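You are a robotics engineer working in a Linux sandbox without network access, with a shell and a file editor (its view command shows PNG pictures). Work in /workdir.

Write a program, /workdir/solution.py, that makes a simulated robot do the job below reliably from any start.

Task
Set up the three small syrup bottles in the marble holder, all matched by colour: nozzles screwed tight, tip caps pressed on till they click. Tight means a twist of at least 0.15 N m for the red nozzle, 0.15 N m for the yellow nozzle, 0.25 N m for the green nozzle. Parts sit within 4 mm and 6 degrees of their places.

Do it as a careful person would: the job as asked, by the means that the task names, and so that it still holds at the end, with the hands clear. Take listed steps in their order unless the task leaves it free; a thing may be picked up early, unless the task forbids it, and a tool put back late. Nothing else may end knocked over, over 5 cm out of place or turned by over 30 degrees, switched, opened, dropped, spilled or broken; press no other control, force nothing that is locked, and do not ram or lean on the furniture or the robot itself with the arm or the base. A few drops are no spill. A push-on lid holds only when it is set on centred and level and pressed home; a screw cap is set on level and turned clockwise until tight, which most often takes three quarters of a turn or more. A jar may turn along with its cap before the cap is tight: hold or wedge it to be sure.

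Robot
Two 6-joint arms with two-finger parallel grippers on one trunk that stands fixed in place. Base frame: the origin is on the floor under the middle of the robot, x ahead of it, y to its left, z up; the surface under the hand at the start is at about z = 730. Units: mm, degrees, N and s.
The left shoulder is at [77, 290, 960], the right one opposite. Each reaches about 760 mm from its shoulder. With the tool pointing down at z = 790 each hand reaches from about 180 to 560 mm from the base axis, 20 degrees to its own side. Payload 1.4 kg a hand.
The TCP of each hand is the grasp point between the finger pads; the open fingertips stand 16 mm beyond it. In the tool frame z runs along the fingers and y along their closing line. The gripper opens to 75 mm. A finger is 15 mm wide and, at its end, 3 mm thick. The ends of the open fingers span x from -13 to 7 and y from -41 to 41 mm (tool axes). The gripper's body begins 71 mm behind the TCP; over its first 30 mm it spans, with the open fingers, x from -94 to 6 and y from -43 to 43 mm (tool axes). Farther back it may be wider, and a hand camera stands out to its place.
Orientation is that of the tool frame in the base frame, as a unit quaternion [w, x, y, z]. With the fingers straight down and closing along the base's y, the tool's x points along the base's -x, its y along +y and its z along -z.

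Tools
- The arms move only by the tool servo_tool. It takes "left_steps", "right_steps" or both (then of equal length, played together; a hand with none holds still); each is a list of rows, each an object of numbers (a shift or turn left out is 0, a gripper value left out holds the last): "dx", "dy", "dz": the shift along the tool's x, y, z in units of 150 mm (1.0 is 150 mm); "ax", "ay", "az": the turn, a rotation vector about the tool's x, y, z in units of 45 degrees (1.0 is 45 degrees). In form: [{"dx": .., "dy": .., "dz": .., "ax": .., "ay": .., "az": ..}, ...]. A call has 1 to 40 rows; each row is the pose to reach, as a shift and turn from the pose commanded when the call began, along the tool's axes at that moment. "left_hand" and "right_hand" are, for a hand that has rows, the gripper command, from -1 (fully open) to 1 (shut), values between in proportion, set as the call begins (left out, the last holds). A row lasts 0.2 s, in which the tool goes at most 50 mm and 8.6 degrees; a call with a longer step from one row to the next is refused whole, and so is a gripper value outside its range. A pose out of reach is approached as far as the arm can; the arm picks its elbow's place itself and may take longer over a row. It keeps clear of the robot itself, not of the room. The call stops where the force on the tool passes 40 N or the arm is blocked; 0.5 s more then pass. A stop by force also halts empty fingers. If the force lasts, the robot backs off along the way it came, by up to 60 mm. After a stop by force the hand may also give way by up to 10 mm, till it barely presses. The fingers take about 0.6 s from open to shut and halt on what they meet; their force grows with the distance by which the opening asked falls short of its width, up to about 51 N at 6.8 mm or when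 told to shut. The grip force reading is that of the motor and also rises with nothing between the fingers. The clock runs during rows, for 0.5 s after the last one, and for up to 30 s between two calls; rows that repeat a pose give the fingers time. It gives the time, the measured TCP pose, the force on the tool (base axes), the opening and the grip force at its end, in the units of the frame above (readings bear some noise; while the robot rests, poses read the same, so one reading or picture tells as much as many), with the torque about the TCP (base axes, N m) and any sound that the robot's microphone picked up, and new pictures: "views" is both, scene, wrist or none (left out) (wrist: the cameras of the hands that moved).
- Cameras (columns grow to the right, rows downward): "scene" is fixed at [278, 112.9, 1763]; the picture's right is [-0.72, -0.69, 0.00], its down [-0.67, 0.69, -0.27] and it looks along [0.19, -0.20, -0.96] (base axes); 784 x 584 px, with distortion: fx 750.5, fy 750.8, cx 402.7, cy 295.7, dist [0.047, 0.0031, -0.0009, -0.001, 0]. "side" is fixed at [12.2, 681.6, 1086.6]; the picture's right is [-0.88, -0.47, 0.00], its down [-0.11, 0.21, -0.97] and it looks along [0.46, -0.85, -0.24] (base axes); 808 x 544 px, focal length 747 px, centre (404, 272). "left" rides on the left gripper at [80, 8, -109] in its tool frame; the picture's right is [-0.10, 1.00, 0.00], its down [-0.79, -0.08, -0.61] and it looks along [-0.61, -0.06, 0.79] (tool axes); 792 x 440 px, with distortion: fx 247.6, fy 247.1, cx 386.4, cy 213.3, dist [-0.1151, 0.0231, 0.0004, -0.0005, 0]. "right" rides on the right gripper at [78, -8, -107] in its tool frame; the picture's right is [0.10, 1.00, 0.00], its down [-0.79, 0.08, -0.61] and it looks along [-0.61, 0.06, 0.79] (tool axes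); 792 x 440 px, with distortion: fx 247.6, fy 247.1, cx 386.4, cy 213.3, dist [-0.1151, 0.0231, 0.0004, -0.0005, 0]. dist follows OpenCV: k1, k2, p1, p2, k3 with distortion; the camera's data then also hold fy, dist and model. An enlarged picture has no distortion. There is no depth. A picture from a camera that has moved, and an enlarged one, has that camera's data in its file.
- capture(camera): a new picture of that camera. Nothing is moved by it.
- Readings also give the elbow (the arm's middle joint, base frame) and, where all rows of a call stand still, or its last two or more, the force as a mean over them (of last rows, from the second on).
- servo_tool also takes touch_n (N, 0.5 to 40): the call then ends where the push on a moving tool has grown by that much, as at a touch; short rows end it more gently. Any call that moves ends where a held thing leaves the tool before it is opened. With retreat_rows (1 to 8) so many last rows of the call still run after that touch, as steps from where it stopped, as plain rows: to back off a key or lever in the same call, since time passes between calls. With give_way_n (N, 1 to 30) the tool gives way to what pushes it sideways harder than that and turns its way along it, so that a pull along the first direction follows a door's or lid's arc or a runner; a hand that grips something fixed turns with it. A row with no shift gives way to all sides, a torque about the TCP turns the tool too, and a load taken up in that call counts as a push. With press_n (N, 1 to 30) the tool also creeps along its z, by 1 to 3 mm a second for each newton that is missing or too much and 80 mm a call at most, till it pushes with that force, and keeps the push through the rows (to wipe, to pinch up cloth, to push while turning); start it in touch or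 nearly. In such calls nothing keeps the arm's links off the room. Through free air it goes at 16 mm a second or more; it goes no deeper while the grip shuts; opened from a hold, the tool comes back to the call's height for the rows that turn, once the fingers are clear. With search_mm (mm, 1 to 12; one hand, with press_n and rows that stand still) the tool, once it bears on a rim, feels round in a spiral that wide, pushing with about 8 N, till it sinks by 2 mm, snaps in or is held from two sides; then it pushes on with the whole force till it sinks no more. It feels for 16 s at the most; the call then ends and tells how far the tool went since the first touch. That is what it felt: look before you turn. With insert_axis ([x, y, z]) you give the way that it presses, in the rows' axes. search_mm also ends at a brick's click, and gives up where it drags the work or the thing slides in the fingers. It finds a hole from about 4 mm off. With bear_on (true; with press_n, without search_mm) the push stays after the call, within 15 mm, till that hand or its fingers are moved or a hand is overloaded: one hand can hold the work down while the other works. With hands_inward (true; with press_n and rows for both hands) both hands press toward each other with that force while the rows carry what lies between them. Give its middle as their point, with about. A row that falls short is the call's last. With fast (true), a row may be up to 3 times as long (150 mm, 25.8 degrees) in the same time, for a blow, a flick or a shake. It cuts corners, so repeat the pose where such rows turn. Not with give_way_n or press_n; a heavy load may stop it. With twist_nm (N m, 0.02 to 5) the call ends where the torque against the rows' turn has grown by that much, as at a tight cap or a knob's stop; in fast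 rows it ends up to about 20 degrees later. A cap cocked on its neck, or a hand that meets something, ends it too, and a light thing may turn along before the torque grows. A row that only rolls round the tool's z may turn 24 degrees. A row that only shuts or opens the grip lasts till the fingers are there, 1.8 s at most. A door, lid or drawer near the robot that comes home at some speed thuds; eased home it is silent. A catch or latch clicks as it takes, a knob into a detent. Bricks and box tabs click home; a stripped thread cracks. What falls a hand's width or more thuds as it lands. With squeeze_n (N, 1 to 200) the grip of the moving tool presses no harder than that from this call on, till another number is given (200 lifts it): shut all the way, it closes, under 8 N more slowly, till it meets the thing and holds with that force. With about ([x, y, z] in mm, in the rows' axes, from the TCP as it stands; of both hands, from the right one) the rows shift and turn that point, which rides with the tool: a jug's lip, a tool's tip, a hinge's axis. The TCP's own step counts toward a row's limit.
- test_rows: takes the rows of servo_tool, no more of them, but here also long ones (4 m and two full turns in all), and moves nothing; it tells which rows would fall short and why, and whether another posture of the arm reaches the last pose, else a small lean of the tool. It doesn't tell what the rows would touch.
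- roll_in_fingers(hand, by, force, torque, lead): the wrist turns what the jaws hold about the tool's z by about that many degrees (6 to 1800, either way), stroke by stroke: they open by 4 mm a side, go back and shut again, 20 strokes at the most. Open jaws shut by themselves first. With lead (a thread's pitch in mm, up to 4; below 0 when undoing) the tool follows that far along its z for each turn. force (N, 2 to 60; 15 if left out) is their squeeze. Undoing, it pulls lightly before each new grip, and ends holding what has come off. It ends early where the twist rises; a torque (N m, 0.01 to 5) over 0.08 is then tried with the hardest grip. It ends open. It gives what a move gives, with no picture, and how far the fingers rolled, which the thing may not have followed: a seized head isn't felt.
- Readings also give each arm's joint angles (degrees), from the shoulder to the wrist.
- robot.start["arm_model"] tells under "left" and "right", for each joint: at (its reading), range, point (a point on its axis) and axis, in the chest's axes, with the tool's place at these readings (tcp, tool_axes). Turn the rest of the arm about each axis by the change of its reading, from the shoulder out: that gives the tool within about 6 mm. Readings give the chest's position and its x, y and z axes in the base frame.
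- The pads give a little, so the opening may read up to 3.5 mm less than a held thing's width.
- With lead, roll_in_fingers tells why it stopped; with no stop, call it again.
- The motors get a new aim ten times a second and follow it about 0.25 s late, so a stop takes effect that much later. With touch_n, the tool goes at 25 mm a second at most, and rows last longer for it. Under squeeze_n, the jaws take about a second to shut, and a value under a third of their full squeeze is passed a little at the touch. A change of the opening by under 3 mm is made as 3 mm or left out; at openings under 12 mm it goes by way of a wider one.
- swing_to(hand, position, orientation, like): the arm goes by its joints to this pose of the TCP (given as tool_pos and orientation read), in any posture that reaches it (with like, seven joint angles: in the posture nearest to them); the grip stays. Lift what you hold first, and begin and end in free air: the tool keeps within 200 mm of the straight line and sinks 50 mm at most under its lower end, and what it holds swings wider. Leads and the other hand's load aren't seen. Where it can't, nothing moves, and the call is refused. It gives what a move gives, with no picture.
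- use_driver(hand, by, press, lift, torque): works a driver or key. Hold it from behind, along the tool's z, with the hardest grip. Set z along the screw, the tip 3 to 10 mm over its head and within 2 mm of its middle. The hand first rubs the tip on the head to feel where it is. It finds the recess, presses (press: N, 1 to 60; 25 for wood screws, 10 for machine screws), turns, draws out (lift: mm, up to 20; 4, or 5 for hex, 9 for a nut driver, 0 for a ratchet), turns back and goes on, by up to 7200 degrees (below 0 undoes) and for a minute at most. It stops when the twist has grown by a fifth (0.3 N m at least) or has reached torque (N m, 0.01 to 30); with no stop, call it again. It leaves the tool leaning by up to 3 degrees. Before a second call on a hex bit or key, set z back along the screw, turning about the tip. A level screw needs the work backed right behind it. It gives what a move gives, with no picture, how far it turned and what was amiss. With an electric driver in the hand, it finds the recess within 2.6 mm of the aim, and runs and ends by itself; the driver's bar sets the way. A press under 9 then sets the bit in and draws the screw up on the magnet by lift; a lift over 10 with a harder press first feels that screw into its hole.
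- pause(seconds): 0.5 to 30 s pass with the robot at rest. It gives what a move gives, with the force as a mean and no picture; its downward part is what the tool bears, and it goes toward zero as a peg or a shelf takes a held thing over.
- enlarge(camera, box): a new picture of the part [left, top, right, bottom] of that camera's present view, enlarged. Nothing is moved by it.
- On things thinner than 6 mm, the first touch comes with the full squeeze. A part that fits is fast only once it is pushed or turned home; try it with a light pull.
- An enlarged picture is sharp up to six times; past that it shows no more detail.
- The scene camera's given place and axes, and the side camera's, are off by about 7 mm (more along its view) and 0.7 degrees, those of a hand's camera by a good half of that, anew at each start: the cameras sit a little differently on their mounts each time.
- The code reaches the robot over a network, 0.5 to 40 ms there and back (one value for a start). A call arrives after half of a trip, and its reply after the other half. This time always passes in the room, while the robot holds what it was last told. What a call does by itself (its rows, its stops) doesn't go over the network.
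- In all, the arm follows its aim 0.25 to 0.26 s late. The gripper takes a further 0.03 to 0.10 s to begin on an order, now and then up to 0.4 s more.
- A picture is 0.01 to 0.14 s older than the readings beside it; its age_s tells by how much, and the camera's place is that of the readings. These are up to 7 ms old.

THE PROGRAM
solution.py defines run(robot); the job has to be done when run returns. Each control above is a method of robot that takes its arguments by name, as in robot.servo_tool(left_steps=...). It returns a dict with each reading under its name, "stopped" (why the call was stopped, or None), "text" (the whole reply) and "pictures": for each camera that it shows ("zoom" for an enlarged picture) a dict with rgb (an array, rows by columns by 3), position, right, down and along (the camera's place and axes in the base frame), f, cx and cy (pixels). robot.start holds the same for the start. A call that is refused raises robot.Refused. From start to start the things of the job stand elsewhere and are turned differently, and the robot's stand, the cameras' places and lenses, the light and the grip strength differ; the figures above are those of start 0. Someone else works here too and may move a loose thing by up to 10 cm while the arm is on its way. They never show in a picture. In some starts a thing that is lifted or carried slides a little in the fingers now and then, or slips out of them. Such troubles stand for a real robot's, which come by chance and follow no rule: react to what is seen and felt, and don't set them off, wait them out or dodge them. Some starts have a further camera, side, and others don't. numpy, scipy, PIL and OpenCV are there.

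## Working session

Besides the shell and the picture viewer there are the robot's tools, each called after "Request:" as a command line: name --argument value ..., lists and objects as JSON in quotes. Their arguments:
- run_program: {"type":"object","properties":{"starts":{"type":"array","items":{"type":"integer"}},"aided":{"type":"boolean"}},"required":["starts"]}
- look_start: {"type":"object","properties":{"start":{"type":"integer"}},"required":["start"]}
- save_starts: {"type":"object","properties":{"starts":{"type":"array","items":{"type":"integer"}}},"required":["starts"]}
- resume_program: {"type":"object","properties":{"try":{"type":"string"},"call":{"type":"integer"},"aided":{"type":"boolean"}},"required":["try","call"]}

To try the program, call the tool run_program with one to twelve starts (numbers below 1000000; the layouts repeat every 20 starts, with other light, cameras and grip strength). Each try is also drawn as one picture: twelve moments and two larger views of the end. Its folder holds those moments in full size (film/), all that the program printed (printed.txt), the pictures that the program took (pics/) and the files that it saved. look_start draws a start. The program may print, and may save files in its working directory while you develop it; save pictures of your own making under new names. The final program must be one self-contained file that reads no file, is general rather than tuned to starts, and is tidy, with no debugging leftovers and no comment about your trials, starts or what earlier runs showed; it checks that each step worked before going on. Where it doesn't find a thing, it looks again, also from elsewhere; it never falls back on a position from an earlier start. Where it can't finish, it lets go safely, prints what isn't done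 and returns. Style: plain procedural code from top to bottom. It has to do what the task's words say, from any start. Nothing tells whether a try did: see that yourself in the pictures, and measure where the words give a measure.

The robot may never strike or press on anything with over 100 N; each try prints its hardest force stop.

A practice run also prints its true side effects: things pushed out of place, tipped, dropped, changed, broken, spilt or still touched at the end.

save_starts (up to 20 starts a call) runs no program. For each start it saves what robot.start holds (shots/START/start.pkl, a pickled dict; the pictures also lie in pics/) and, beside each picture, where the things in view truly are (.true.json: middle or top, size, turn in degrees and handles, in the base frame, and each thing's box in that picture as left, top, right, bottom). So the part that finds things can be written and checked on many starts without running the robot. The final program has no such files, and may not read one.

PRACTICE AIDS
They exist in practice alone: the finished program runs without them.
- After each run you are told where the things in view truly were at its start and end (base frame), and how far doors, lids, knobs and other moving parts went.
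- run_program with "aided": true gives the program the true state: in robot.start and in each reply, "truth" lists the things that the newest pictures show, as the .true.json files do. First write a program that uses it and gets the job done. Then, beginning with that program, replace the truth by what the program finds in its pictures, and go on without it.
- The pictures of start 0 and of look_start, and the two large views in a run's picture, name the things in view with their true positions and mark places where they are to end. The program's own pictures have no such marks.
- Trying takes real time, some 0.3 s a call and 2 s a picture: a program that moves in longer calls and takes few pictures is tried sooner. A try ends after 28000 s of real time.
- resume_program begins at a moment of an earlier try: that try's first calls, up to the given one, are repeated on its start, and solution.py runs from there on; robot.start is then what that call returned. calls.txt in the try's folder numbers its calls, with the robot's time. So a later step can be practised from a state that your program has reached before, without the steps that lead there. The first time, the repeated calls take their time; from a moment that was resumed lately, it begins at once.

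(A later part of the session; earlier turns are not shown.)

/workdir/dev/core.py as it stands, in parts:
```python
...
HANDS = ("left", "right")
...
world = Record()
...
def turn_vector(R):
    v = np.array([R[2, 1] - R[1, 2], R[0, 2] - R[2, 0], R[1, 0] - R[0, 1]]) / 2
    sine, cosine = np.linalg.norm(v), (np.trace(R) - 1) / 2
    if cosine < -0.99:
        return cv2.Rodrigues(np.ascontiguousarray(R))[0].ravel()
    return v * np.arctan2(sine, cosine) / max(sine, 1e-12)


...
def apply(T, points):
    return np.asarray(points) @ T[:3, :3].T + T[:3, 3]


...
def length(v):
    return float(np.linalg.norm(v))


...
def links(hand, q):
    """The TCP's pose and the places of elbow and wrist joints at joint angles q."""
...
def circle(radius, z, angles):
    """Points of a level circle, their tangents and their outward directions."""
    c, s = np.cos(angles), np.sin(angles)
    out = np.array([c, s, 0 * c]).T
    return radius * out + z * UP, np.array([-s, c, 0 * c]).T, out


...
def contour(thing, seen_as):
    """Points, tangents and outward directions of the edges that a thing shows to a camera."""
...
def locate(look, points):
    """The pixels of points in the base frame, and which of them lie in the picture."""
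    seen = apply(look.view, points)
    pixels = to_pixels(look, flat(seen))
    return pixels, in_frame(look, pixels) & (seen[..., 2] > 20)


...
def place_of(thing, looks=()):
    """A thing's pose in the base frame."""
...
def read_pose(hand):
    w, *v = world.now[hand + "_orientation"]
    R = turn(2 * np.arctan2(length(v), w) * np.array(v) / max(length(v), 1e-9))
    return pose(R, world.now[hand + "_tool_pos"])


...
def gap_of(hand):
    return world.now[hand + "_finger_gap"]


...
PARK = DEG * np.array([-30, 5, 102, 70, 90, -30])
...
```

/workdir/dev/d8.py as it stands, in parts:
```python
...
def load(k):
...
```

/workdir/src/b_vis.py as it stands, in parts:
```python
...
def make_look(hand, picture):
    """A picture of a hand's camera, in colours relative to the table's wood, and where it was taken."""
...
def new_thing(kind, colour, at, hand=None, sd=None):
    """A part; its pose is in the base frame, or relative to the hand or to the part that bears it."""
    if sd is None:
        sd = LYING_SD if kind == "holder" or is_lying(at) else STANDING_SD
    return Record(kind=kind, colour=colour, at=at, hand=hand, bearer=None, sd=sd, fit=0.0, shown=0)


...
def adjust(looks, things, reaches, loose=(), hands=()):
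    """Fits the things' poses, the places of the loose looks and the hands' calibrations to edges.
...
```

Request:
run_program --starts '[0,2,4]' --aided true

```text
start 0: the program ran to its end; ended at 170 s after 92 calls; force stops 0; side effects: none; picture: runs/011_start0/film.png
truly, at the start (base frame, mm): syrup holder middle [516.0, 60.0, 748.0], turned 32.0 degrees; small hibiscus syrup bottle middle [348.0, 172.0, 790.0], turned -35.0 degrees; small tea syrup bottle middle [416.0, 265.0, 790.0], turned -103.0 degrees; small mint syrup bottle middle [537.0, 222.0, 790.0], turned -72.0 degrees; red nozzle middle [576.0, -260.0, 749.0], turned -46.0 degrees; red tip cap middle [484.0, -183.0, 737.0], turned -21.0 degrees; yellow nozzle middle [331.0, -96.0, 749.0], turned -42.0 degrees; yellow tip cap middle [565.0, -159.0, 737.0], turned -176.0 degrees; green nozzle middle [398.0, -132.0, 749.0], turned 95.0 degrees; green tip cap middle [457.0, -78.0, 737.0], turned 5.0 degrees; infuser basket middle [324.0, -485.0, 757.0], turned -90.0 degrees; little teapot middle [367.0, -580.0, 771.0], turned 0.0 degrees; little cup middle [377.0, -405.0, 755.0], turned -90.0 degrees; little teapot lid middle [427.0, -485.0, 746.0], turned -90.0 degrees; timer pillar middle [384.0, 385.0, 787.0], turned -90.0 degrees; thumb nut middle [312.0, 395.0, 738.0], turned -90.0 degrees
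truly, at the end (base frame, mm): syrup holder middle [516.0, 60.0, 748.0], turned 32.0 degrees; small hibiscus syrup bottle middle [310.0, 76.0, 790.0], turned 2.0 degrees; small tea syrup bottle middle [416.0, 265.0, 790.0], turned -103.0 degrees; small mint syrup bottle middle [537.0, 222.0, 790.0], turned -72.0 degrees; red nozzle middle [310.0, 76.0, 860.0], turned -166.0 degrees; red tip cap middle [484.0, -183.0, 737.0], turned -21.0 degrees; yellow nozzle middle [331.0, -96.0, 749.0], turned -42.0 degrees; yellow tip cap middle [565.0, -159.0, 737.0], turned -176.0 degrees; green nozzle middle [398.0, -132.0, 749.0], turned 95.0 degrees; green tip cap middle [457.0, -78.0, 737.0], turned 5.0 degrees; timer pillar middle [384.0, 455.0, 787.0], turned -90.0 degrees; timer pillar middle [384.0, 385.0, 787.0], turned -90.0 degrees; thumb nut middle [312.0, 470.0, 738.0], turned -90.0 degrees; thumb nut middle [312.0, 395.0, 738.0], turned -90.0 degrees; peg board middle [384.0, 420.0, 747.0], turned -90.0 degrees; timer base middle [452.0, 620.0, 793.0], turned -90.0 degrees
8 cpu0.0] shut_on right red nozzle -> None 
[47-56 t118 cpu0.7] take red nozzle [310.  75. 850.] ['red bottle'] -> True 
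checkpoint c2 call 56
[56-57 t125 cpu0.3] travel right [310.1  74.9 877.1] -> None 
[57-58 t125 cpu0.1] look_around right -> None 
[58-59 t125 cpu0.0] line_up red nozzle 0 [310.4  73.9 858.5] -> None err [-0.3  0.1 -1.2]
[59-60 t125 cpu0.0] look_closely right ['red nozzle', 'red bottle'] -> ok red nozzle fit 0.92/36 [310.7  71.  860. ] red bottle fit 0.69/68 [314.4  74.6 730.6] | rN [307, 76, 877] y-47 t1 rB [311, 77, 790] y-35 t0
[60-63 t128 cpu0.0] line_up red nozzle 0 [314.4  74.6 854.6] -> None err [ 0.2 -0.   1.5]
[63-64 t128 cpu0.0] line_up red nozzle 0 [314.4  74.6 851.6] -> None err [ 0.3 -0.  -1. ]
  * lowered q7 -46 N [314.4  74.6 852.1] F [0.8 2.5 6.8] Mz 0.02 j7 -0.09 gap 37.6 rB [311, 77, 790] y-35 t0 rN [310, 80, 869] y-47 t0
  * turned q7 -19 N [313.4  74.8 844. ] F [-1.6 -0.6  4.6] Mz 0.02 j7 0.04 gap 37.6 rB [311, 80, 790] y-50 t0 rN [311, 79, 861] y-76 t0
  * relaxed q7 -19 N [313.7  74.6 844.9] F [2.5 5.5 5.1] Mz 0.02 j7 -0.08 gap 37.6 rB [311, 79, 790] y-50 t0 rN [311, 79, 861] y-76 t0
checkpoint c3 call 67
  * turned 131 q7 103 N [315.4  76.3 843.1] F [ 0.7 -0.6  6.4] Mz 0.05 j7 -0.03 gap 37.6 rB [314, 78, 790] y-66 t1 rN [314, 77, 861] y153 t1
  * open q7 103 N [315.4  76.3 843.5] F [-0.7 -1.1 -0.1] Mz 0.00 j7 -0.05 gap 53.6 rB [313, 78, 790] y-66 t0 rN [313, 78, 861] y153 t0
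 [72-73 t143 cpu0.0] look_closely right ['red nozzle'] -> ok red nozzle fit 0.94/54 [315.   75.6 843.6] | rN [313, 78, 861] y153 t0
 [76-77 t147 cpu0.0] shut_on right red nozzle -> None 
[70-77 t147 cpu0.1] grip_again right red nozzle 1.86 -> None 
  * turned 160 q7 104 N [315.3  75.6 844.1] F [-2.1 -4.1  1.7] Mz 0.08 j7 -0.26 gap 37.7 rB [312, 79, 790] y161 t0 rN [312, 79, 860] y-7 t0
  * open q7 103 N [315.2  75.7 844.6] F [0.3 1.  0. ] Mz 0.00 j7 0.04 gap 53.7 rB [312, 79, 790] y161 t0 rN [312, 79, 860] y-7 t0
 [82-83 t159 cpu0.0] look_closely right ['red nozzle'] -> ok red nozzle fit 0.90/63 [315.   76.6 843.7] | rN [312, 79, 860] y-7 t0
 [85-86 t162 cpu0.0] shut_on right red nozzle -> None 
[81-86 t162 cpu0.0] grip_again right red nozzle 1.86 -> None 
  * turned 160 q7 104 N [311.8  74.6 843.7] F [3.5 3.8 1.4] Mz 0.06 j7 0.16 gap 38.1 rB [310, 76, 790] y2 t0 rN [310, 76, 860] y-166 t0
  * open q7 104 N [311.   73.8 843.8] F [-0.3 -0.5 -0.1] Mz -0.02 j7 -0.00 gap 54.1 rB [310, 76, 790] y2 t0 rN [310, 76, 860] y-166 t0
checkpoint c4 call 91

start 2: the program ran to its end; ended at 192 s after 114 calls; force stops 0; side effects: none; picture: runs/011_start2/film.png
truly, at the start (base frame, mm): syrup holder middle [565.0, 0.0, 748.0], turned 95.0 degrees; small hibiscus syrup bottle middle [426.0, 118.0, 790.0], turned 60.0 degrees; small tea syrup bottle middle [526.0, 290.0, 790.0], turned -151.0 degrees; small mint syrup bottle middle [592.0, 169.0, 790.0], turned 98.0 degrees; red nozzle middle [423.0, -166.0, 749.0], turned 61.0 degrees; red tip cap middle [312.0, -287.0, 737.0], turned 177.0 degrees; yellow nozzle middle [378.0, -274.0, 749.0], turned -163.0 degrees; yellow tip cap middle [636.0, -243.0, 737.0], turned -83.0 degrees; green nozzle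 middle [458.0, -235.0, 749.0], turned -47.0 degrees; green tip cap middle [587.0, -197.0, 737.0], turned -28.0 degrees; timer pillar middle [384.0, 405.0, 787.0], turned -90.0 degrees; timer pillar middle [384.0, 335.0, 787.0], turned -90.0 degrees; thumb nut middle [312.0, 420.0, 738.0], turned -90.0 degrees; thumb nut middle [312.0, 345.0, 738.0], turned -90.0 degrees; peg board middle [384.0, 370.0, 747.0], turned -90.0 degrees; little cup middle [377.0, -455.0, 755.0], turned -90.0 degrees
truly, at the end (base frame, mm): syrup holder middle [565.0, 0.0, 748.0], turned 95.0 degrees; small hibiscus syrup bottle middle [396.0, 20.0, 790.0], turned -11.0 degrees; small tea syrup bottle middle [526.0, 290.0, 790.0], turned -151.0 degrees; small mint syrup bottle middle [592.0, 169.0, 790.0], turned 98.0 degrees; red nozzle middle [396.0, 20.0, 860.0], turned -83.0 degrees; red tip cap middle [312.0, -287.0, 737.0], turned 177.0 degrees; yellow nozzle middle [378.0, -274.0, 749.0], turned -163.0 degrees; yellow tip cap middle [636.0, -243.0, 737.0], turned -83.0 degrees; green nozzle middle [458.0, -235.0, 749.0], turned -47.0 degrees; green tip cap middle [587.0, -197.0, 737.0], turned -28.0 degrees; timer pillar middle [384.0, 405.0, 787.0], turned -90.0 degrees; thumb nut middle [312.0, 420.0, 738.0], turned -90.0 degrees; timer pillar middle [384.0, 335.0, 787.0], turned -90.0 degrees; thumb nut middle [312.0, 345.0, 738.0], turned -90.0 degrees; peg board middle [384.0, 370.0, 747.0], turned -90.0 degrees; timer base middle [452.0, 570.0, 793.0], turned -90.0 degrees
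  24.4 850.1] F [-3.7 -4.9  3. ] Mz 0.04 j7 0.22 gap 38.0 rB [393, 26, 790] y60 t1 rN [394, 25, 870] y-174 t1
  * relaxed q7 -73 N [389.   23.5 851. ] F [-0.1 -1.4  1.4] Mz 0.03 j7 0.01 gap 38.0 rB [393, 26, 790] y60 t0 rN [394, 24, 870] y-174 t1
[78-81 t141 cpu0.0] line_up red nozzle 0 [387.9  27.9 858.3] -> None err [-0.1 -0.3 -1.3]
[81-82 t141 cpu0.1] look_closely right ['red nozzle', 'red bottle'] -> ok red nozzle fit 0.92/36 [388.1  28.  859.8] red bottle fit 0.69/68 [388.4  26.9 730.4] | rN [392, 29, 878] y-144 t0 rB [393, 26, 790] y61 t0
[82-83 t142 cpu0.0] line_up red nozzle 0 [388.4  26.9 854.4] -> None err [-0.5 -0.2 -0.8]
[83-84 t143 cpu0.0] line_up red nozzle 0 [388.4  26.9 851.4] -> None err [ 0.5  0.1 -0.4]
  * lowered q7 -103 N [388.2  26.9 850.6] F [0.5 2.6 5.7] Mz -0.04 j7 -0.08 gap 38.0 rB [393, 25, 790] y61 t0 rN [392, 28, 869] y-144 t0
  * turned q7 -73 N [388.7  24.3 842.2] F [-2.5 -4.2  1.6] Mz 0.05 j7 0.15 gap 38.0 rB [393, 25, 790] y45 t0 rN [393, 26, 862] y-174 t0
  * relaxed q7 -73 N [388.9  23.8 842.6] F [-0.8  0.   3.8] Mz -0.03 j7 0.06 gap 38.0 rB [393, 25, 790] y45 t0 rN [393, 25, 861] y-174 t0
checkpoint c3 call 87
  * turned 190 q7 105 N [388.7  24.2 840.9] F [3.2 1.8 5.5] Mz 0.04 j7 0.13 gap 38.0 rB [394, 22, 790] y-5 t0 rN [394, 22, 860] y-4 t0
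  * open q7 105 N [388.4  23.8 841.2] F [-0.3  0.   1.8] Mz 0.00 j7 -0.01 gap 54.0 rB [394, 23, 790] y-5 t0 rN [394, 23, 860] y-4 t0
 [93-94 t160 cpu0.0] look_closely right ['red nozzle'] -> ok red nozzle fit 0.95/64 [389.8  24.2 843.2] | rN [394, 23, 860] y-4 t0
 [97-98 t164 cpu0.0] shut_on right red nozzle -> None 
[91-98 t164 cpu0.1] grip_again right red nozzle 2.71 -> None 
  * turned 220 q7 105 N [387.3  23.8 842.3] F [3.2 2.4 4.2] Mz 0.06 j7 0.11 gap 37.8 rB [393, 22, 790] y-171 t0 rN [393, 22, 860] y137 t0
  * open q7 105 N [386.9  23.7 842.5] F [ 0.9  0.6 -0.3] Mz 0.03 j7 0.02 gap 53.8 rB [393, 22, 790] y-171 t0 rN [393, 22, 860] y137 t0
 [104-105 t179 cpu0.0] look_closely right ['red nozzle'] -> ok red nozzle fit 0.98/63 [389.3  22.8 842.7] | rN [393, 22, 860] y137 t0
 [107-108 t182 cpu0.0] shut_on right red nozzle -> None 
[102-108 t182 cpu0.1] grip_again right red nozzle 2.71 -> None 
  * turned 220 q7 105 N [389.3  20.1 843.4] F [1.4 0.3 4.3] Mz 0.02 j7 0.04 gap 38.0 rB [395, 19, 790] y-11 t1 rN [395, 19, 860] y-83 t1
  * open q7 105 N [389.3  19.7 843.9] F [0.5 0.9 0.6] Mz -0.03 j7 0.07 gap 54.0 rB [396, 20, 790] y-11 t0 rN [396, 20, 860] y-83 t0
checkpoint c4 call 113

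start 4: the program ran to its end; ended at 190 s after 102 calls; force stops 0; side effects: none; picture: runs/011_start4/film.png
truly, at the start (base frame, mm): syrup holder middle [636.0, 55.0, 748.0], turned 71.0 degrees; small hibiscus syrup bottle middle [364.0, 140.0, 790.0], turned -13.0 degrees; small tea syrup bottle middle [528.0, 357.0, 790.0], turned -106.0 degrees; small mint syrup bottle middle [476.0, 225.0, 790.0], turned -106.0 degrees; red nozzle middle [528.0, -186.0, 749.0], turned 133.0 degrees; red tip cap middle [444.0, -62.0, 737.0], turned -154.0 degrees; yellow nozzle middle [518.0, 18.0, 749.0], turned -101.0 degrees; yellow tip cap middle [731.0, -181.0, 737.0], turned 103.0 degrees; green nozzle middle [394.0, 28.0, 749.0], turned -107.0 degrees; green tip cap middle [660.0, -100.0, 737.0], turned 46.0 degrees; timer pillar middle [434.0, 435.0, 787.0], turned -90.0 degrees; thumb nut middle [362.0, 445.0, 738.0], turned -90.0 degrees; little cup middle [427.0, -355.0, 755.0], turned -90.0 degrees; peg board middle [434.0, 470.0, 747.0], turned -90.0 degrees; timer pillar middle [434.0, 505.0, 787.0], turned -90.0 degrees; thumb nut middle [362.0, 520.0, 738.0], turned -90.0 degrees
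truly, at the end (base frame, mm): syrup holder middle [636.0, 55.0, 748.0], turned 71.0 degrees; small hibiscus syrup bottle middle [371.0, -74.0, 790.0], turned -27.0 degrees; small tea syrup bottle middle [528.0, 357.0, 790.0], turned -106.0 degrees; small mint syrup bottle middle [476.0, 225.0, 790.0], turned -106.0 degrees; red nozzle middle [371.0, -74.0, 861.0], turned 24.0 degrees; red tip cap middle [444.0, -62.0, 737.0], turned -154.0 degrees; yellow nozzle middle [518.0, 18.0, 749.0], turned -101.0 degrees; yellow tip cap middle [731.0, -181.0, 737.0], turned 103.0 degrees; green nozzle middle [394.0, 28.0, 749.0], turned -107.0 degrees; green tip cap middle [660.0, -100.0, 737.0], turned 46.0 degrees; timer pillar middle [434.0, 435.0, 787.0], turned -90.0 degrees; thumb nut middle [362.0, 445.0, 738.0], turned -90.0 degrees; timer pillar middle [434.0, 505.0, 787.0], turned -90.0 degrees; thumb nut middle [362.0, 520.0, 738.0], turned -90.0 degrees; peg board middle [434.0, 470.0, 747.0], turned -90.0 degrees; little cup middle [427.0, -355.0, 755.0], turned -90.0 degrees
nozzle -> None 
[46-55 t128 cpu0.4] take red nozzle [360. -75. 850.] ['red bottle'] -> True 
checkpoint c2 call 55
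[55-56 t135 cpu0.4] travel right [359.5 -74.3 875.4] -> None 
[56-57 t135 cpu0.1] look_around right -> None 
[57-58 t136 cpu0.0] line_up red nozzle 0 [359.7 -75.1 858. ] -> None err [ 0.5  0.1 -0.1]
[58-59 t136 cpu0.0] look_closely right ['red nozzle', 'red bottle'] -> ok red nozzle fit 0.94/32 [359.8 -74.9 861. ] red bottle fit 0.74/68 [362.1 -72.4 730.1] | rN [364, -73, 880] y-158 t0 rB [367, -70, 790] y32 t0
[59-68 t143 cpu0.0] line_up red nozzle 0 [362.1 -72.4 854.1] -> None err [1.4 1.4 1.7]
[68-75 t148 cpu0.0] line_up red nozzle 0 [362.1 -72.4 851.1] -> None err [0.3 0.3 0.3]
  * lowered q7 -59 N [363.7 -71.7 849. ] F [-1.1 -1.2  0.4] Mz -0.02 j7 0.08 gap 38.1 rB [367, -70, 790] y32 t0 rN [367, -69, 868] y-157 t1
  * turned q7 -31 N [358.8 -73.5 842.6] F [-0.6 -0.5  2.3] Mz 0.05 j7 -0.03 gap 38.1 rB [363, -70, 790] y7 t1 rN [363, -70, 862] y173 t1
  * relaxed q7 -31 N [358.5 -73.3 842.9] F [-0.4  0.7  0.4] Mz 0.05 j7 -0.03 gap 38.1 rB [363, -70, 790] y7 t1 rN [363, -70, 862] y173 t1
checkpoint c3 call 78
  * turned 150 q7 107 N [360.5 -72.1 841.3] F [-1.1 -1.8  4.3] Mz 0.06 j7 -0.13 gap 38.1 rB [368, -71, 790] y-54 t1 rN [367, -71, 861] y23 t1
  * open q7 107 N [360.9 -72.6 841.8] F [-0.2 -0.4  0.4] Mz -0.03 j7 0.02 gap 54.1 rB [368, -70, 790] y-54 t0 rN [368, -70, 861] y23 t0
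 [83-84 t163 cpu0.0] look_closely right ['red nozzle'] -> ok red nozzle fit 0.98/65 [363.3 -73.  842.8] | rN [368, -70, 861] y23 t0
 [86-87 t166 cpu0.0] shut_on right red nozzle -> None 
[81-87 t166 cpu0.1] grip_again right red nozzle 1.87 -> None 
  * turned 180 q7 107 N [363.7 -72.4 842.7] F [ 2.2 -0.7  1.3] Mz 0.03 j7 0.05 gap 37.7 rB [370, -71, 790] y138 t0 rN [369, -71, 861] y-156 t0
  * open q7 107 N [363.7 -72.7 843.2] F [ 0.7  0.5 -0.2] Mz -0.05 j7 0.09 gap 53.7 rB [370, -70, 790] y138 t0 rN [370, -70, 861] y-156 t0
 [93-94 t179 cpu0.0] look_closely right ['red nozzle'] -> ok red nozzle fit 0.94/66 [364.7 -73.3 842.8] | rN [370, -70, 861] y-156 t0
 [95-96 t181 cpu0.0] shut_on right red nozzle -> None 
[91-96 t181 cpu0.1] grip_again right red nozzle 1.87 -> None 
  * turned 180 q7 107 N [365.5 -73.7 841.8] F [-1.2 -2.6  1.3] Mz 0.04 j7 -0.12 gap 37.9 rB [372, -73, 790] y-27 t0 rN [372, -73, 861] y24 t0
  * open q7 107 N [364.1 -74.  842.2] F [ 0.7 -0.7  0.3] Mz 0.02 j7 0.00 gap 53.9 rB [371, -74, 790] y-27 t0 rN [371, -74, 861] y24 t0
checkpoint c4 call 101
```

```bash
cd /workdir; cut -c1-210 runs/011_start2/printed.txt | head -42; echo; cut -c1-200 runs/011_start0/printed.txt | head -24
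```

```text
checkpoint c0 call 32
 [32-32 t70 cpu0.3] best_hold [360.  50. 730.] ['red bottle'] -> namespace(cost=np.float64(14.020320152938698), hand='left', pose=array([[ -0.14,  -0.92,  -0.35, 363.16],
       [ -0.35,   0.38,  -0.86,  57.63],
       [  0.93,   0.  ,  -0.37, 807.78],
       [  0.  ,   0.  ,   0.  ,   1.  ]]), arc=[np.float64(-0.18502749652937123), np.float64(-0.3595604217288042), np.float64(-0.5340933469282372), np.float64(-0.7086262721276702), np.float64(-0.883159197327103
 [32-32 t70 cpu0.1] best_grip red bottle [360.  50. 730.] -> left cost 7 head -0 tilt 0 
 [32-32 t70 cpu0.3] best_hold [385.  25. 730.] ['red bottle'] -> namespace(cost=np.float64(11.222387447364397), hand='left', pose=array([[ -0.05,  -0.99,  -0.12, 386.08],
       [ -0.37,   0.13,  -0.92,  33.19],
       [  0.93,   0.  ,  -0.37, 807.78],
       [  0.  ,   0.  ,   0.  ,   1.  ]]), arc=[np.float64(0.08726646259971649), np.float64(-0.08726646259971649), np.float64(-0.26179938779914935), np.float64(-0.43633231299858233), np.float64(-0.6108652381980
 [32-32 t70 cpu0.1] best_grip red bottle [385.  25. 730.] -> left cost 7 head -0 tilt 0 
[32-32 t70 cpu2.5] best_work_spot red bottle right -> [385.  25. 730.] 
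  [32-32 t70 cpu0.1] best_grip red bottle [385.   25.  730.2] () -> left cost 7 head -0 tilt 0 
  [33-34 t87 cpu0.1] travel left [420.4 117.9 868.7] -> None 
  [34-35 t87 cpu0.0] look_around left -> None 
  [35-36 t87 cpu0.0] look_closely left ['red bottle'] -> ok red bottle fit 0.81/68 [420.6 117.8 730.3] | rB [426, 118, 790] y60 t0
  [38-39 t91 cpu0.0] shut_on left red bottle -> None 
 [32-40 t91 cpu0.2] take red bottle [385.   25.  730.2] -> True 
  [40-41 t94 cpu0.0] travel left [386.9  24.  827.6] -> None 
 [40-41 t94 cpu0.1] bring red bottle [385.   25.  740.2] -> None 
[32-47 t99 cpu0.3] move_over red bottle [385.  25. 730.] -> None 
checkpoint c1 call 47
 [47-47 t99 cpu0.1] best_grip red nozzle [385.  25. 850.] ['red bottle'] -> right cost 6 head -0 tilt 0 
 [47-48 t104 cpu0.0] travel left [275.3 452.9 962.4] -> None 
 [49-50 t110 cpu0.0] travel right [ 417.3 -165.5  796.1] -> None 
 [50-51 t110 cpu0.1] look_around right -> None 
 [51-52 t110 cpu0.0] look_closely right ['red nozzle'] -> ok red nozzle fit 0.95/62 [ 416.9 -164.6  729.7] | rN [423, -166, 749] y61 t0
 [56-57 t115 cpu0.0] shut_on right red nozzle -> None 
[47-58 t116 cpu0.3] take red nozzle [385.  25. 850.] ['red bottle'] -> True 
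checkpoint c2 call 58
[58-60 t126 cpu0.1] travel right [385.   25.1 875.2] -> None 
[60-61 t126 cpu0.0] look_around right -> None 
[61-62 t127 cpu0.0] line_up red nozzle 0 [385.8  24.7 858.2] -> None err [-0.1 -0.5 -0.8]
[62-63 t127 cpu0.0] look_closely right ['red nozzle', 'red bottle'] -> ok red nozzle fit 0.89/36 [385.6  24.7 859.2] red bottle fit 0.69/68 [387.9  27.9 730.3] | rN [391, 25, 878] y-145 t0 rB [393, 26, 790] y61
[63-67 t130 cpu0.0] line_up red nozzle 0 [387.9  27.9 854.3] -> None err [-0.4 -0.2  1.5]
[67-74 t135 cpu0.0] line_up red nozzle 0 [387.9  27.9 851.3] -> None err [-0.3 -0.3 -0.1]
  * lowered q7 -103 N [389.3  27.7 851.1] F [2.5 5.1 3.2] Mz -0.06 j7 -0.19 gap 38.0 rB [393, 26, 790] y61 t0 rN [392, 29, 870] y-144 t1
  * turned q7 -73 N [389.   24.4 850.1] F [-3.7 -4.9  3. ] Mz 0.04 j7 0.22 gap 38.0 rB [393, 26, 790] y60 t1 rN [394, 25, 870] y-174 t1
  * relaxed q7 -73 N [389.   23.5 851. ] F [-0.1 -1.4  1.4] Mz 0.03 j7 0.01 gap 38.0 rB [393, 26, 790] y60 t0 rN [394, 24, 870] y-174 t1
[78-81 t141 cpu0.0] line_up red nozzle 0 [387.9  27.9 858.3] -> None err [-0.1 -0.3 -1.3]
[81-82 t141 cpu0.1] look_closely right ['red nozzle', 'red bottle'] -> ok red nozzle fit 0.92/36 [388.1  28.  859.8] red bottle fit 0.69/68 [388.4  26.9 730.4] | rN [392, 29, 878] y-144 t0 rB [393, 26, 790] y61
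[82-83 t142 cpu0.0] line_up red nozzle 0 [388.4  26.9 854.4] -> None err [-0.5 -0.2 -0.8]

checkpoint c0 call 32
 [32-32 t72 cpu0.1] best_hold [310.  75. 730.] ['red bottle'] -> namespace(cost=np.float64(15.661871784949065), hand='left', pose=array([[ -0.05,  -0.99,  -0.12, 311.08],
       [ -0.37,   0.13,  -0.92,  83.19],
       [  0.93,   0.  ,  -0.37, 807.78],
       [  0.  ,   0.  ,   0.  ,   1.  ]]), arc=[np.float64(0.11012909725016429), np.float64(-0.06440382794926858), np.float64(-0.23893675314870155), np.float64(-0.41346967834813453), np.float64(-0.588
 [32-32 t72 cpu0.1] best_grip red bottle [310.  75. 730.] -> left cost 5 head -0 tilt 0 
 [32-32 t72 cpu0.1] best_hold [310.  50. 730.] ['red bottle'] -> namespace(cost=np.float64(16.75243165847369), hand='left', pose=array([[ -0.05,  -0.99,  -0.12, 311.08],
       [ -0.37,   0.13,  -0.92,  58.19],
       [  0.93,   0.  ,  -0.37, 807.78],
       [  0.  ,   0.  ,   0.  ,   1.  ]]), arc=[np.float64(0.07788221481491042), np.float64(-0.09665071038452244), np.float64(-0.2711836355839554), np.float64(-0.4457165607833884), np.float64(-0.62024
[32-32 t72 cpu1.4] best_work_spot red bottle right -> [310.  75. 730.] 
  [32-32 t72 cpu0.1] best_grip red bottle [310.   75.  730.5] () -> left cost 5 head -0 tilt 0 
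  [33-34 t87 cpu0.1] travel left [349.7 169.  869. ] -> None 
  [34-35 t87 cpu0.1] look_around left -> None 
  [35-36 t87 cpu0.0] look_closely left ['red bottle'] -> ok red bottle fit 0.85/68 [348.7 168.4 730.5] | rB [348, 172, 790] y-35 t0
  [38-39 t91 cpu0.0] shut_on left red bottle -> None 
 [32-40 t92 cpu0.2] take red bottle [310.   75.  730.5] -> True 
  [40-41 t94 cpu0.0] travel left [311.8  74.3 828.6] -> None 
 [40-41 t94 cpu0.1] bring red bottle [310.   75.  740.5] -> None 
[32-47 t99 cpu0.3] move_over red bottle [310.  75. 730.] -> None 
checkpoint c1 call 47
 [47-47 t99 cpu0.0] best_grip red nozzle [310.  75. 850.] ['red bottle'] -> right cost 9 head 105 tilt 0 
 [47-48 t107 cpu0.4] travel left [285.9 447.3 961.8] -> None 
 [49-50 t114 cpu0.1] travel right [ 576.  -262.5  796.3] -> None 
```

```bash
cd /workdir; ls runs/011_start0/pics | tail -22 | tr '\n' ' '; python3 - <<'E'
import cv2,glob,numpy as np
ims=[]
for r,n in (('011_start0',2),('011_start2',2),('011_start4',2)):
    f=sorted(glob.glob(f'runs/{r}/pics/*zoom*.png')); print(f)
    ims.append(cv2.resize(cv2.imread(f[4]),(792,440)))
ims.append(cv2.resize(cv2.imread(sorted(glob.glob('runs/011_start0/pics/*zoom*.png'))[2]),(792,440)))
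cv2.imwrite('dev/v.png',np.vstack([np.hstack(ims[:2]),np.hstack(ims[2:])]))
E
```

```text
037_right.json 037_right.png 040_right.json 040_right.png 046_left.json 046_left.png 047_zoom.json 047_zoom.png 067_right.json 067_right.png 068_zoom.json 068_zoom.png 075_right.json 075_right.png 077_zoom.json 077_zoom.png 092_zoom.json 092_zoom.png 103_zoom.json 103_zoom.png 114_right.json 114_right.png ['runs/011_start0/pics/014_zoom.png', 'runs/011_start0/pics/033_zoom.png', 'runs/011_start0/pics/047_zoom.png', 'runs/011_start0/pics/068_zoom.png', 'runs/011_start0/pics/077_zoom.png', 'runs/011_start0/pics/092_zoom.png', 'runs/011_start0/pics/103_zoom.png']
['runs/011_start2/pics/014_zoom.png', 'runs/011_start2/pics/033_zoom.png', 'runs/011_start2/pics/046_zoom.png', 'runs/011_start2/pics/066_zoom.png', 'runs/011_start2/pics/078_zoom.png', 'runs/011_start2/pics/099_zoom.png', 'runs/011_start2/pics/113_zoom.png', 'runs/011_start2/pics/125_zoom.png']
['runs/011_start4/pics/014_zoom.png', 'runs/011_start4/pics/033_zoom.png', 'runs/011_start4/pics/046_zoom.png', 'runs/011_start4/pics/065_zoom.png', 'runs/011_start4/pics/074_zoom.png', 'runs/011_start4/pics/102_zoom.png', 'runs/011_start4/pics/113_zoom.png']
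```

View /workdir/dev/v.png

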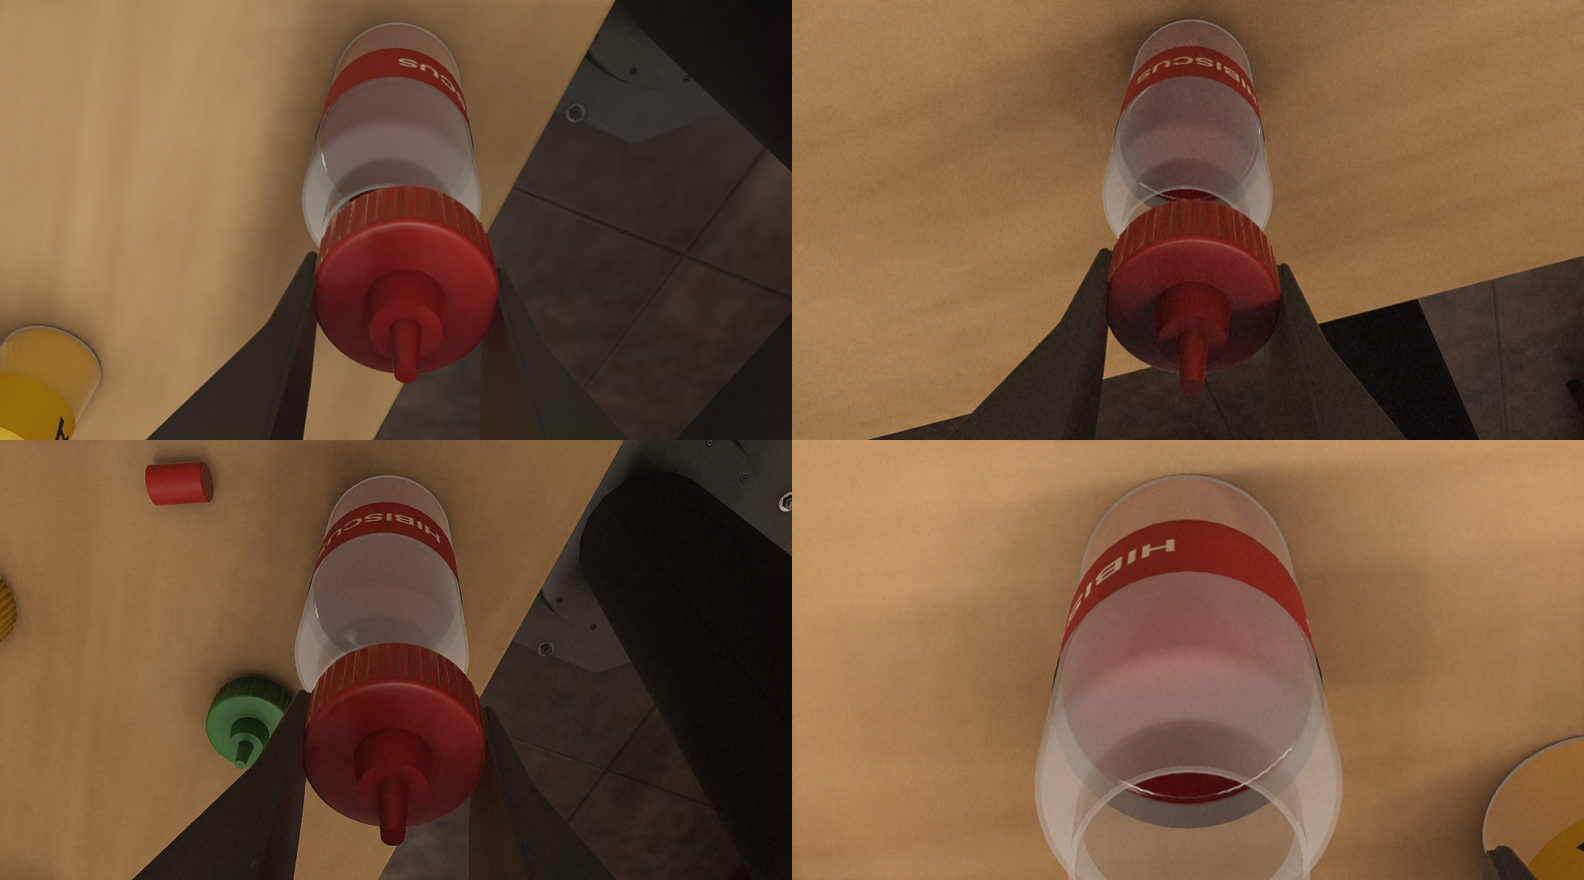

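```bash
cd /workdir/dev; cat ../runs/011_start2/pics/076_right.json 2>/dev/null | cut -c1-600 || true; ls ../runs/011_start2/pics | grep png | tr '\n' ' '; cat > pic.py <<'E'
from x import *
import core, json, cv2, glob
from core import *
def picture(path):
    d=json.load(open(path.replace('.png','.json'))); d=dict(d); d['rgb']=cv2.imread(path)[:,:,::-1].copy(); return d
def state(run,name):
    vars(world).update(pickle.load(open(f'/workdir/runs/{run}/{name}.pkl','rb')))
def fake_now(gaps=(75,75)):
    world.now={}
    for h,g in zip(HANDS,gaps):
        T=links(h,PARK)[0]; v=turn_vector(T[:3,:3]); a=length(v)
        world.now.update({h+'_tool_pos':T[:3,3],h+'_orientation':[np.cos(a/2),*(v/a*np.sin(a/2))],h+'_finger_gap':g})
def overlay(look,things,hand_wood=None):
    im=np.clip(look.rgb*world.wood[look.hand],0,255).astype(np.uint8)[:,:,::-1].copy()
    for t in things:
        T=place_of(t,[look]); P=contour(t,look.view@T)[0]; px,ok=locate(look,apply(T,P))
        for p in px[ok]: cv2.circle(im,(int(round(p[0]*8)),int(round(p[1]*8))),8,(255,255,0),-1,cv2.LINE_AA,3)
    return im
E
python3 -c "
import json;print(json.load(open('../runs/011_start2/pics/078_zoom.json')))"
```

```text
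{"position": [458.2, 0.6, 1000.7], "right": [-0.3626, -0.9295, -0.0672], "down": [-0.7581, 0.2523, 0.6013], "along": [-0.542, 0.2689, -0.7962], "f": 247.6, "cx": 386.4, "cy": 213.3, "fy": 247.1, "dist": [-0.1151, 0.0231, 0.0004, -0.0005, 0], "model": "radial", "age_s": 0.018}
000_left.png 000_right.png 000_scene.png 000_side.png 006_left.png 009_left.png 012_left.png 014_zoom.png 018_left.png 020_left.png 025_right.png 028_right.png 031_right.png 033_zoom.png 036_right.png 039_right.png 045_left.png 046_zoom.png 065_right.png 066_zoom.png 076_right.png 078_zoom.png 099_zoom.png 113_zoom.png 125_zoom.png 136_right.png {'position': [456.3, 1.3, 992.8], 'right': [-0.3591, -0.931, -0.0655], 'down': [-0.7588, 0.2502, 0.6014], 'along': [-0.5435, 0.2657, -0.7962], 'f': 639.3, 'cx': 399.7, 'cy': 301.1, 'age_s': 0.032}
```

```bash
cd /workdir/dev; cat > t23.py <<'E'
from pic import *
import copy
for k in (0,2,4):
    run='011_start%d'%k; state(run,'c0'); fake_now((38,38))
    print(k,[(world.calibration[h][:6]/DEG).round(1) for h in HANDS],[(world.calibration[h][6:9]).round(1) for h in HANDS])
    fs=sorted(glob.glob(f'../runs/{run}/pics/*t.png'))[2:]
    for f in fs:
        h='left' if 'left' in f else 'right'; look=make_look(h,picture(f))
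        ths=[new_thing(t.kind,t.colour,t.at,sd=np.r_[.5,.5,.2,1e-4,1e-4,1e-3]) for key,t in world.things.items() if key[1]!='red' or key[0]=='cap']
        core.HAND_SD=np.r_[3,3,3,np.full(3,1.5*DEG)]
        adjust([look],ths,(8,5,3,1.5,1.5),[look])
        print(f[-14:],(look.q/DEG).round(),'slack',look.slack[:3].round(1),(look.slack[3:]/DEG).round(2),sum(t.shown*t.fit for t in ths).round())
E
timeout 100 python3 t23.py
```

```text
0 [array([-0.5,  0.3,  0.8,  0.6, -2.9,  0.5]), array([-0.3,  0.3,  0.3, -1.9, -0.5, -0.7])] [array([ 6.2,  2.3, -5.2]), array([-6.3, -2.3, -1.3])]
s/006_left.png [ -5.  15. 102.  47.  73. -41.] slack [ 0.3  0.3 -0.1] [-0.12 -0.11  0.14] 439.0
s/009_left.png [ 51.  11. 119.  37. 121. -96.] slack [-0.5  0.7 -0.5] [-0.12  0.03  0.24] 488.0
s/012_left.png [52. 17. 92. 61. 94. 43.] slack [ 0.5  0.2 -0.4] [ 0.13 -0.07 -0.  ] 369.0
s/017_left.png [ 50.  28.  80.  72. 111.  70.] slack [-1.2 -0.5 -0.1] [-0.03  0.   -0.22] 342.0
s/020_left.png [  1.  13. 120.  58.  60.  71.] slack [ 0.1 -0.5 -0. ] [-0.02 -0.12 -0.15] 446.0
/025_right.png [ -5.  15. 103.  47.  73. -42.] slack [ 0.4  0.3 -0.1] [ 0.02  0.14 -0.2 ] 541.0
/028_right.png [ 51.  11. 119.  36. 122. -96.] slack [-0.7  0.7  0.8] [-0.17 -0.03 -0.16] 508.0
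/031_right.png [52. 18. 91. 61. 95. 44.] slack [ 0.4  0.1 -0.7] [-0.07 -0.08 -0.1 ] 354.0
/037_right.png [ 50.  27.  81.  73. 111.  70.] slack [-1.   0.2 -0.3] [-0.01  0.02  0.17] 536.0
/040_right.png [  1.  13. 120.  58.  60.  71.] slack [-0.3  0.1  0.1] [-0.01 -0.28  0.19] 436.0
s/046_left.png [ 23.  22. 103.  54.  92.  21.] slack [-0.4  0.6  0.4] [-0.04  0.01  0.1 ] 411.0
/067_right.png [ 10.  68.  40.  73.  90. -95.] slack [-2.1 -0.5 -0.7] [-0.57  0.31 -0.25] 48.0
/075_right.png [ 60.  54.  49.  79.  91. -46.] slack [-3.   0.9 -2. ] [-0.29  0.11  0.22] 212.0
/114_right.png [ 50.  40.  66.  75.  90. 104.] slack [ 0.7 -0.9 -2.1] [-0.31  0.02 -0.21] 300.0
2 [array([-0. ,  0.4,  0.6, -0.7,  0. , -0.1]), array([-0.2,  0.3,  0.6,  2.5, -0.4, -1.5])] [array([-6.7, -1. , -4.5]), array([ 6.5,  1. , -5.7])]
s/006_left.png [ -5.  15. 103.  47.  73. -42.] slack [ 1.2 -0.2  0.3] [-0.09  0.21  0.15] 318.0
s/009_left.png [ 51.  11. 119.  37. 121. -97.] slack [-0.6  0.3 -0.2] [-0.   -0.02  0.19] 542.0
s/012_left.png [52. 18. 91. 61. 95. 44.] slack [0.8 0.7 0.3] [ 0.02 -0.   -0.03] 341.0
s/018_left.png [ 50.  28.  79.  73. 111.  70.] slack [-1.2  0.3 -0.1] [-0.08  0.11 -0.28] 346.0
s/020_left.png [  1.  13. 120.  58.  60.  71.] slack [ 0.4 -0.4  0.5] [-0.01  0.01 -0.16] 257.0
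/025_right.png [ -5.  14. 103.  47.  73. -41.] slack [ 0.  -0.1 -0.1] [ 0.05 -0.1  -0.19] 398.0
/028_right.png [ 51.  11. 119.  37. 121. -96.] slack [-0.3 -0.5 -0.9] [ 0.08 -0.05 -0.25] 482.0
/031_right.png [52. 18. 91. 61. 94. 43.] slack [0.5 0.7 0.6] [-0.28  0.03 -0.11] 372.0
/036_right.png [ 50.  28.  80.  73. 111.  70.] slack [-0.7  1.2  0.1] [ 0.06 -0.07  0.17] 473.0
/039_right.png [  1.  13. 120.  58.  59.  70.] slack [-0.3  1.1  0.5] [-0.1  -0.13  0.16] 296.0
s/045_left.png [24. 43. 69. 68. 89. 23.] slack [-0.6  0.2 -1.5] [-0.1   0.21 -0.04] 336.0
/065_right.png [19. 41. 90. 46. 90. 20.] slack [-0.  -0.8 -0.4] [ 0.09  0.28 -0.05] 283.0
/076_right.png [  51.   40.   70.   65.   89. -102.] slack [-2.1 -4.   1.3] [ 0.52  0.19 -0.07] 163.0
/136_right.png [ 39.  40.  65.  71.  90. 105.] slack [-1.2 -1.5 -1.2] [-0.14  0.13  0.14] 220.0
4 [array([-0.5,  0.1,  0.6,  1.7, -2.6, -0.4]), array([-0.4,  0.9,  0.5, -0.2, -1.6, -4.7])] [array([ 4.5,  0.3, -3.9]), array([-4.8, -0.3, -2.8])]
s/006_left.png [ -6.  15. 103.  47.  73. -42.] slack [0.7 0.  1. ] [-0.06  0.34  0.12] 249.0
s/009_left.png [ 51.  11. 119.  37. 121. -96.] slack [-0.1  0.5 -1. ] [-0.03 -0.06  0.1 ] 373.0
s/012_left.png [52. 18. 92. 61. 95. 44.] slack [ 0.7  0.4 -0.4] [0.08 0.04 0.06] 225.0
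s/017_left.png [ 50.  27.  81.  72. 111.  69.] slack [-1.3 -0.3  0.2] [-0.13  0.01 -0.15] 414.0
s/020_left.png [  1.  12. 121.  57.  59.  71.] slack [-0.1  0.  -0.3] [-0.03 -0.15 -0.25] 420.0
/025_right.png [ -5.  15. 103.  47.  73. -42.] slack [0.5 0.  1.5] [-0.1   0.14 -0.14] 402.0
/028_right.png [ 51.  11. 119.  37. 122. -96.] slack [-0.4 -0.4 -1.1] [ 0.1  -0.1  -0.22] 438.0
/031_right.png [52. 18. 91. 61. 94. 44.] slack [ 0.3  0.2 -0.5] [-0.16 -0.15 -0.08] 320.0
/037_right.png [ 50.  28.  81.  72. 111.  70.] slack [-0.8  0.3 -0.3] [ 0.12 -0.03  0.32] 360.0
/039_right.png [  1.  13. 120.  58.  60.  70.] slack [-0.1 -0.  -0.2] [ 0.09 -0.11  0.17] 447.0
s/045_left.png [26. 26. 96. 55. 92. 26.] slack [1.1 1.4 0.3] [-0.04  0.38  0.14] 181.0
/064_right.png [ 16.  71.  34.  75.  91. -17.] slack [-1.9 -0.9 -1.5] [-0.09  0.22 -0.08] 307.0
/072_right.png [ 43.  30.  89.  61.  91. -59.] slack [-1.4  0.2 -0.9] [-0.15  0.17 -0.13] 345.0
/123_right.png [ 29.  24.  92.  64.  91. 106.] slack [-1.2 -1.4  0.4] [-0.02  0.16  0.11] 406.0
```

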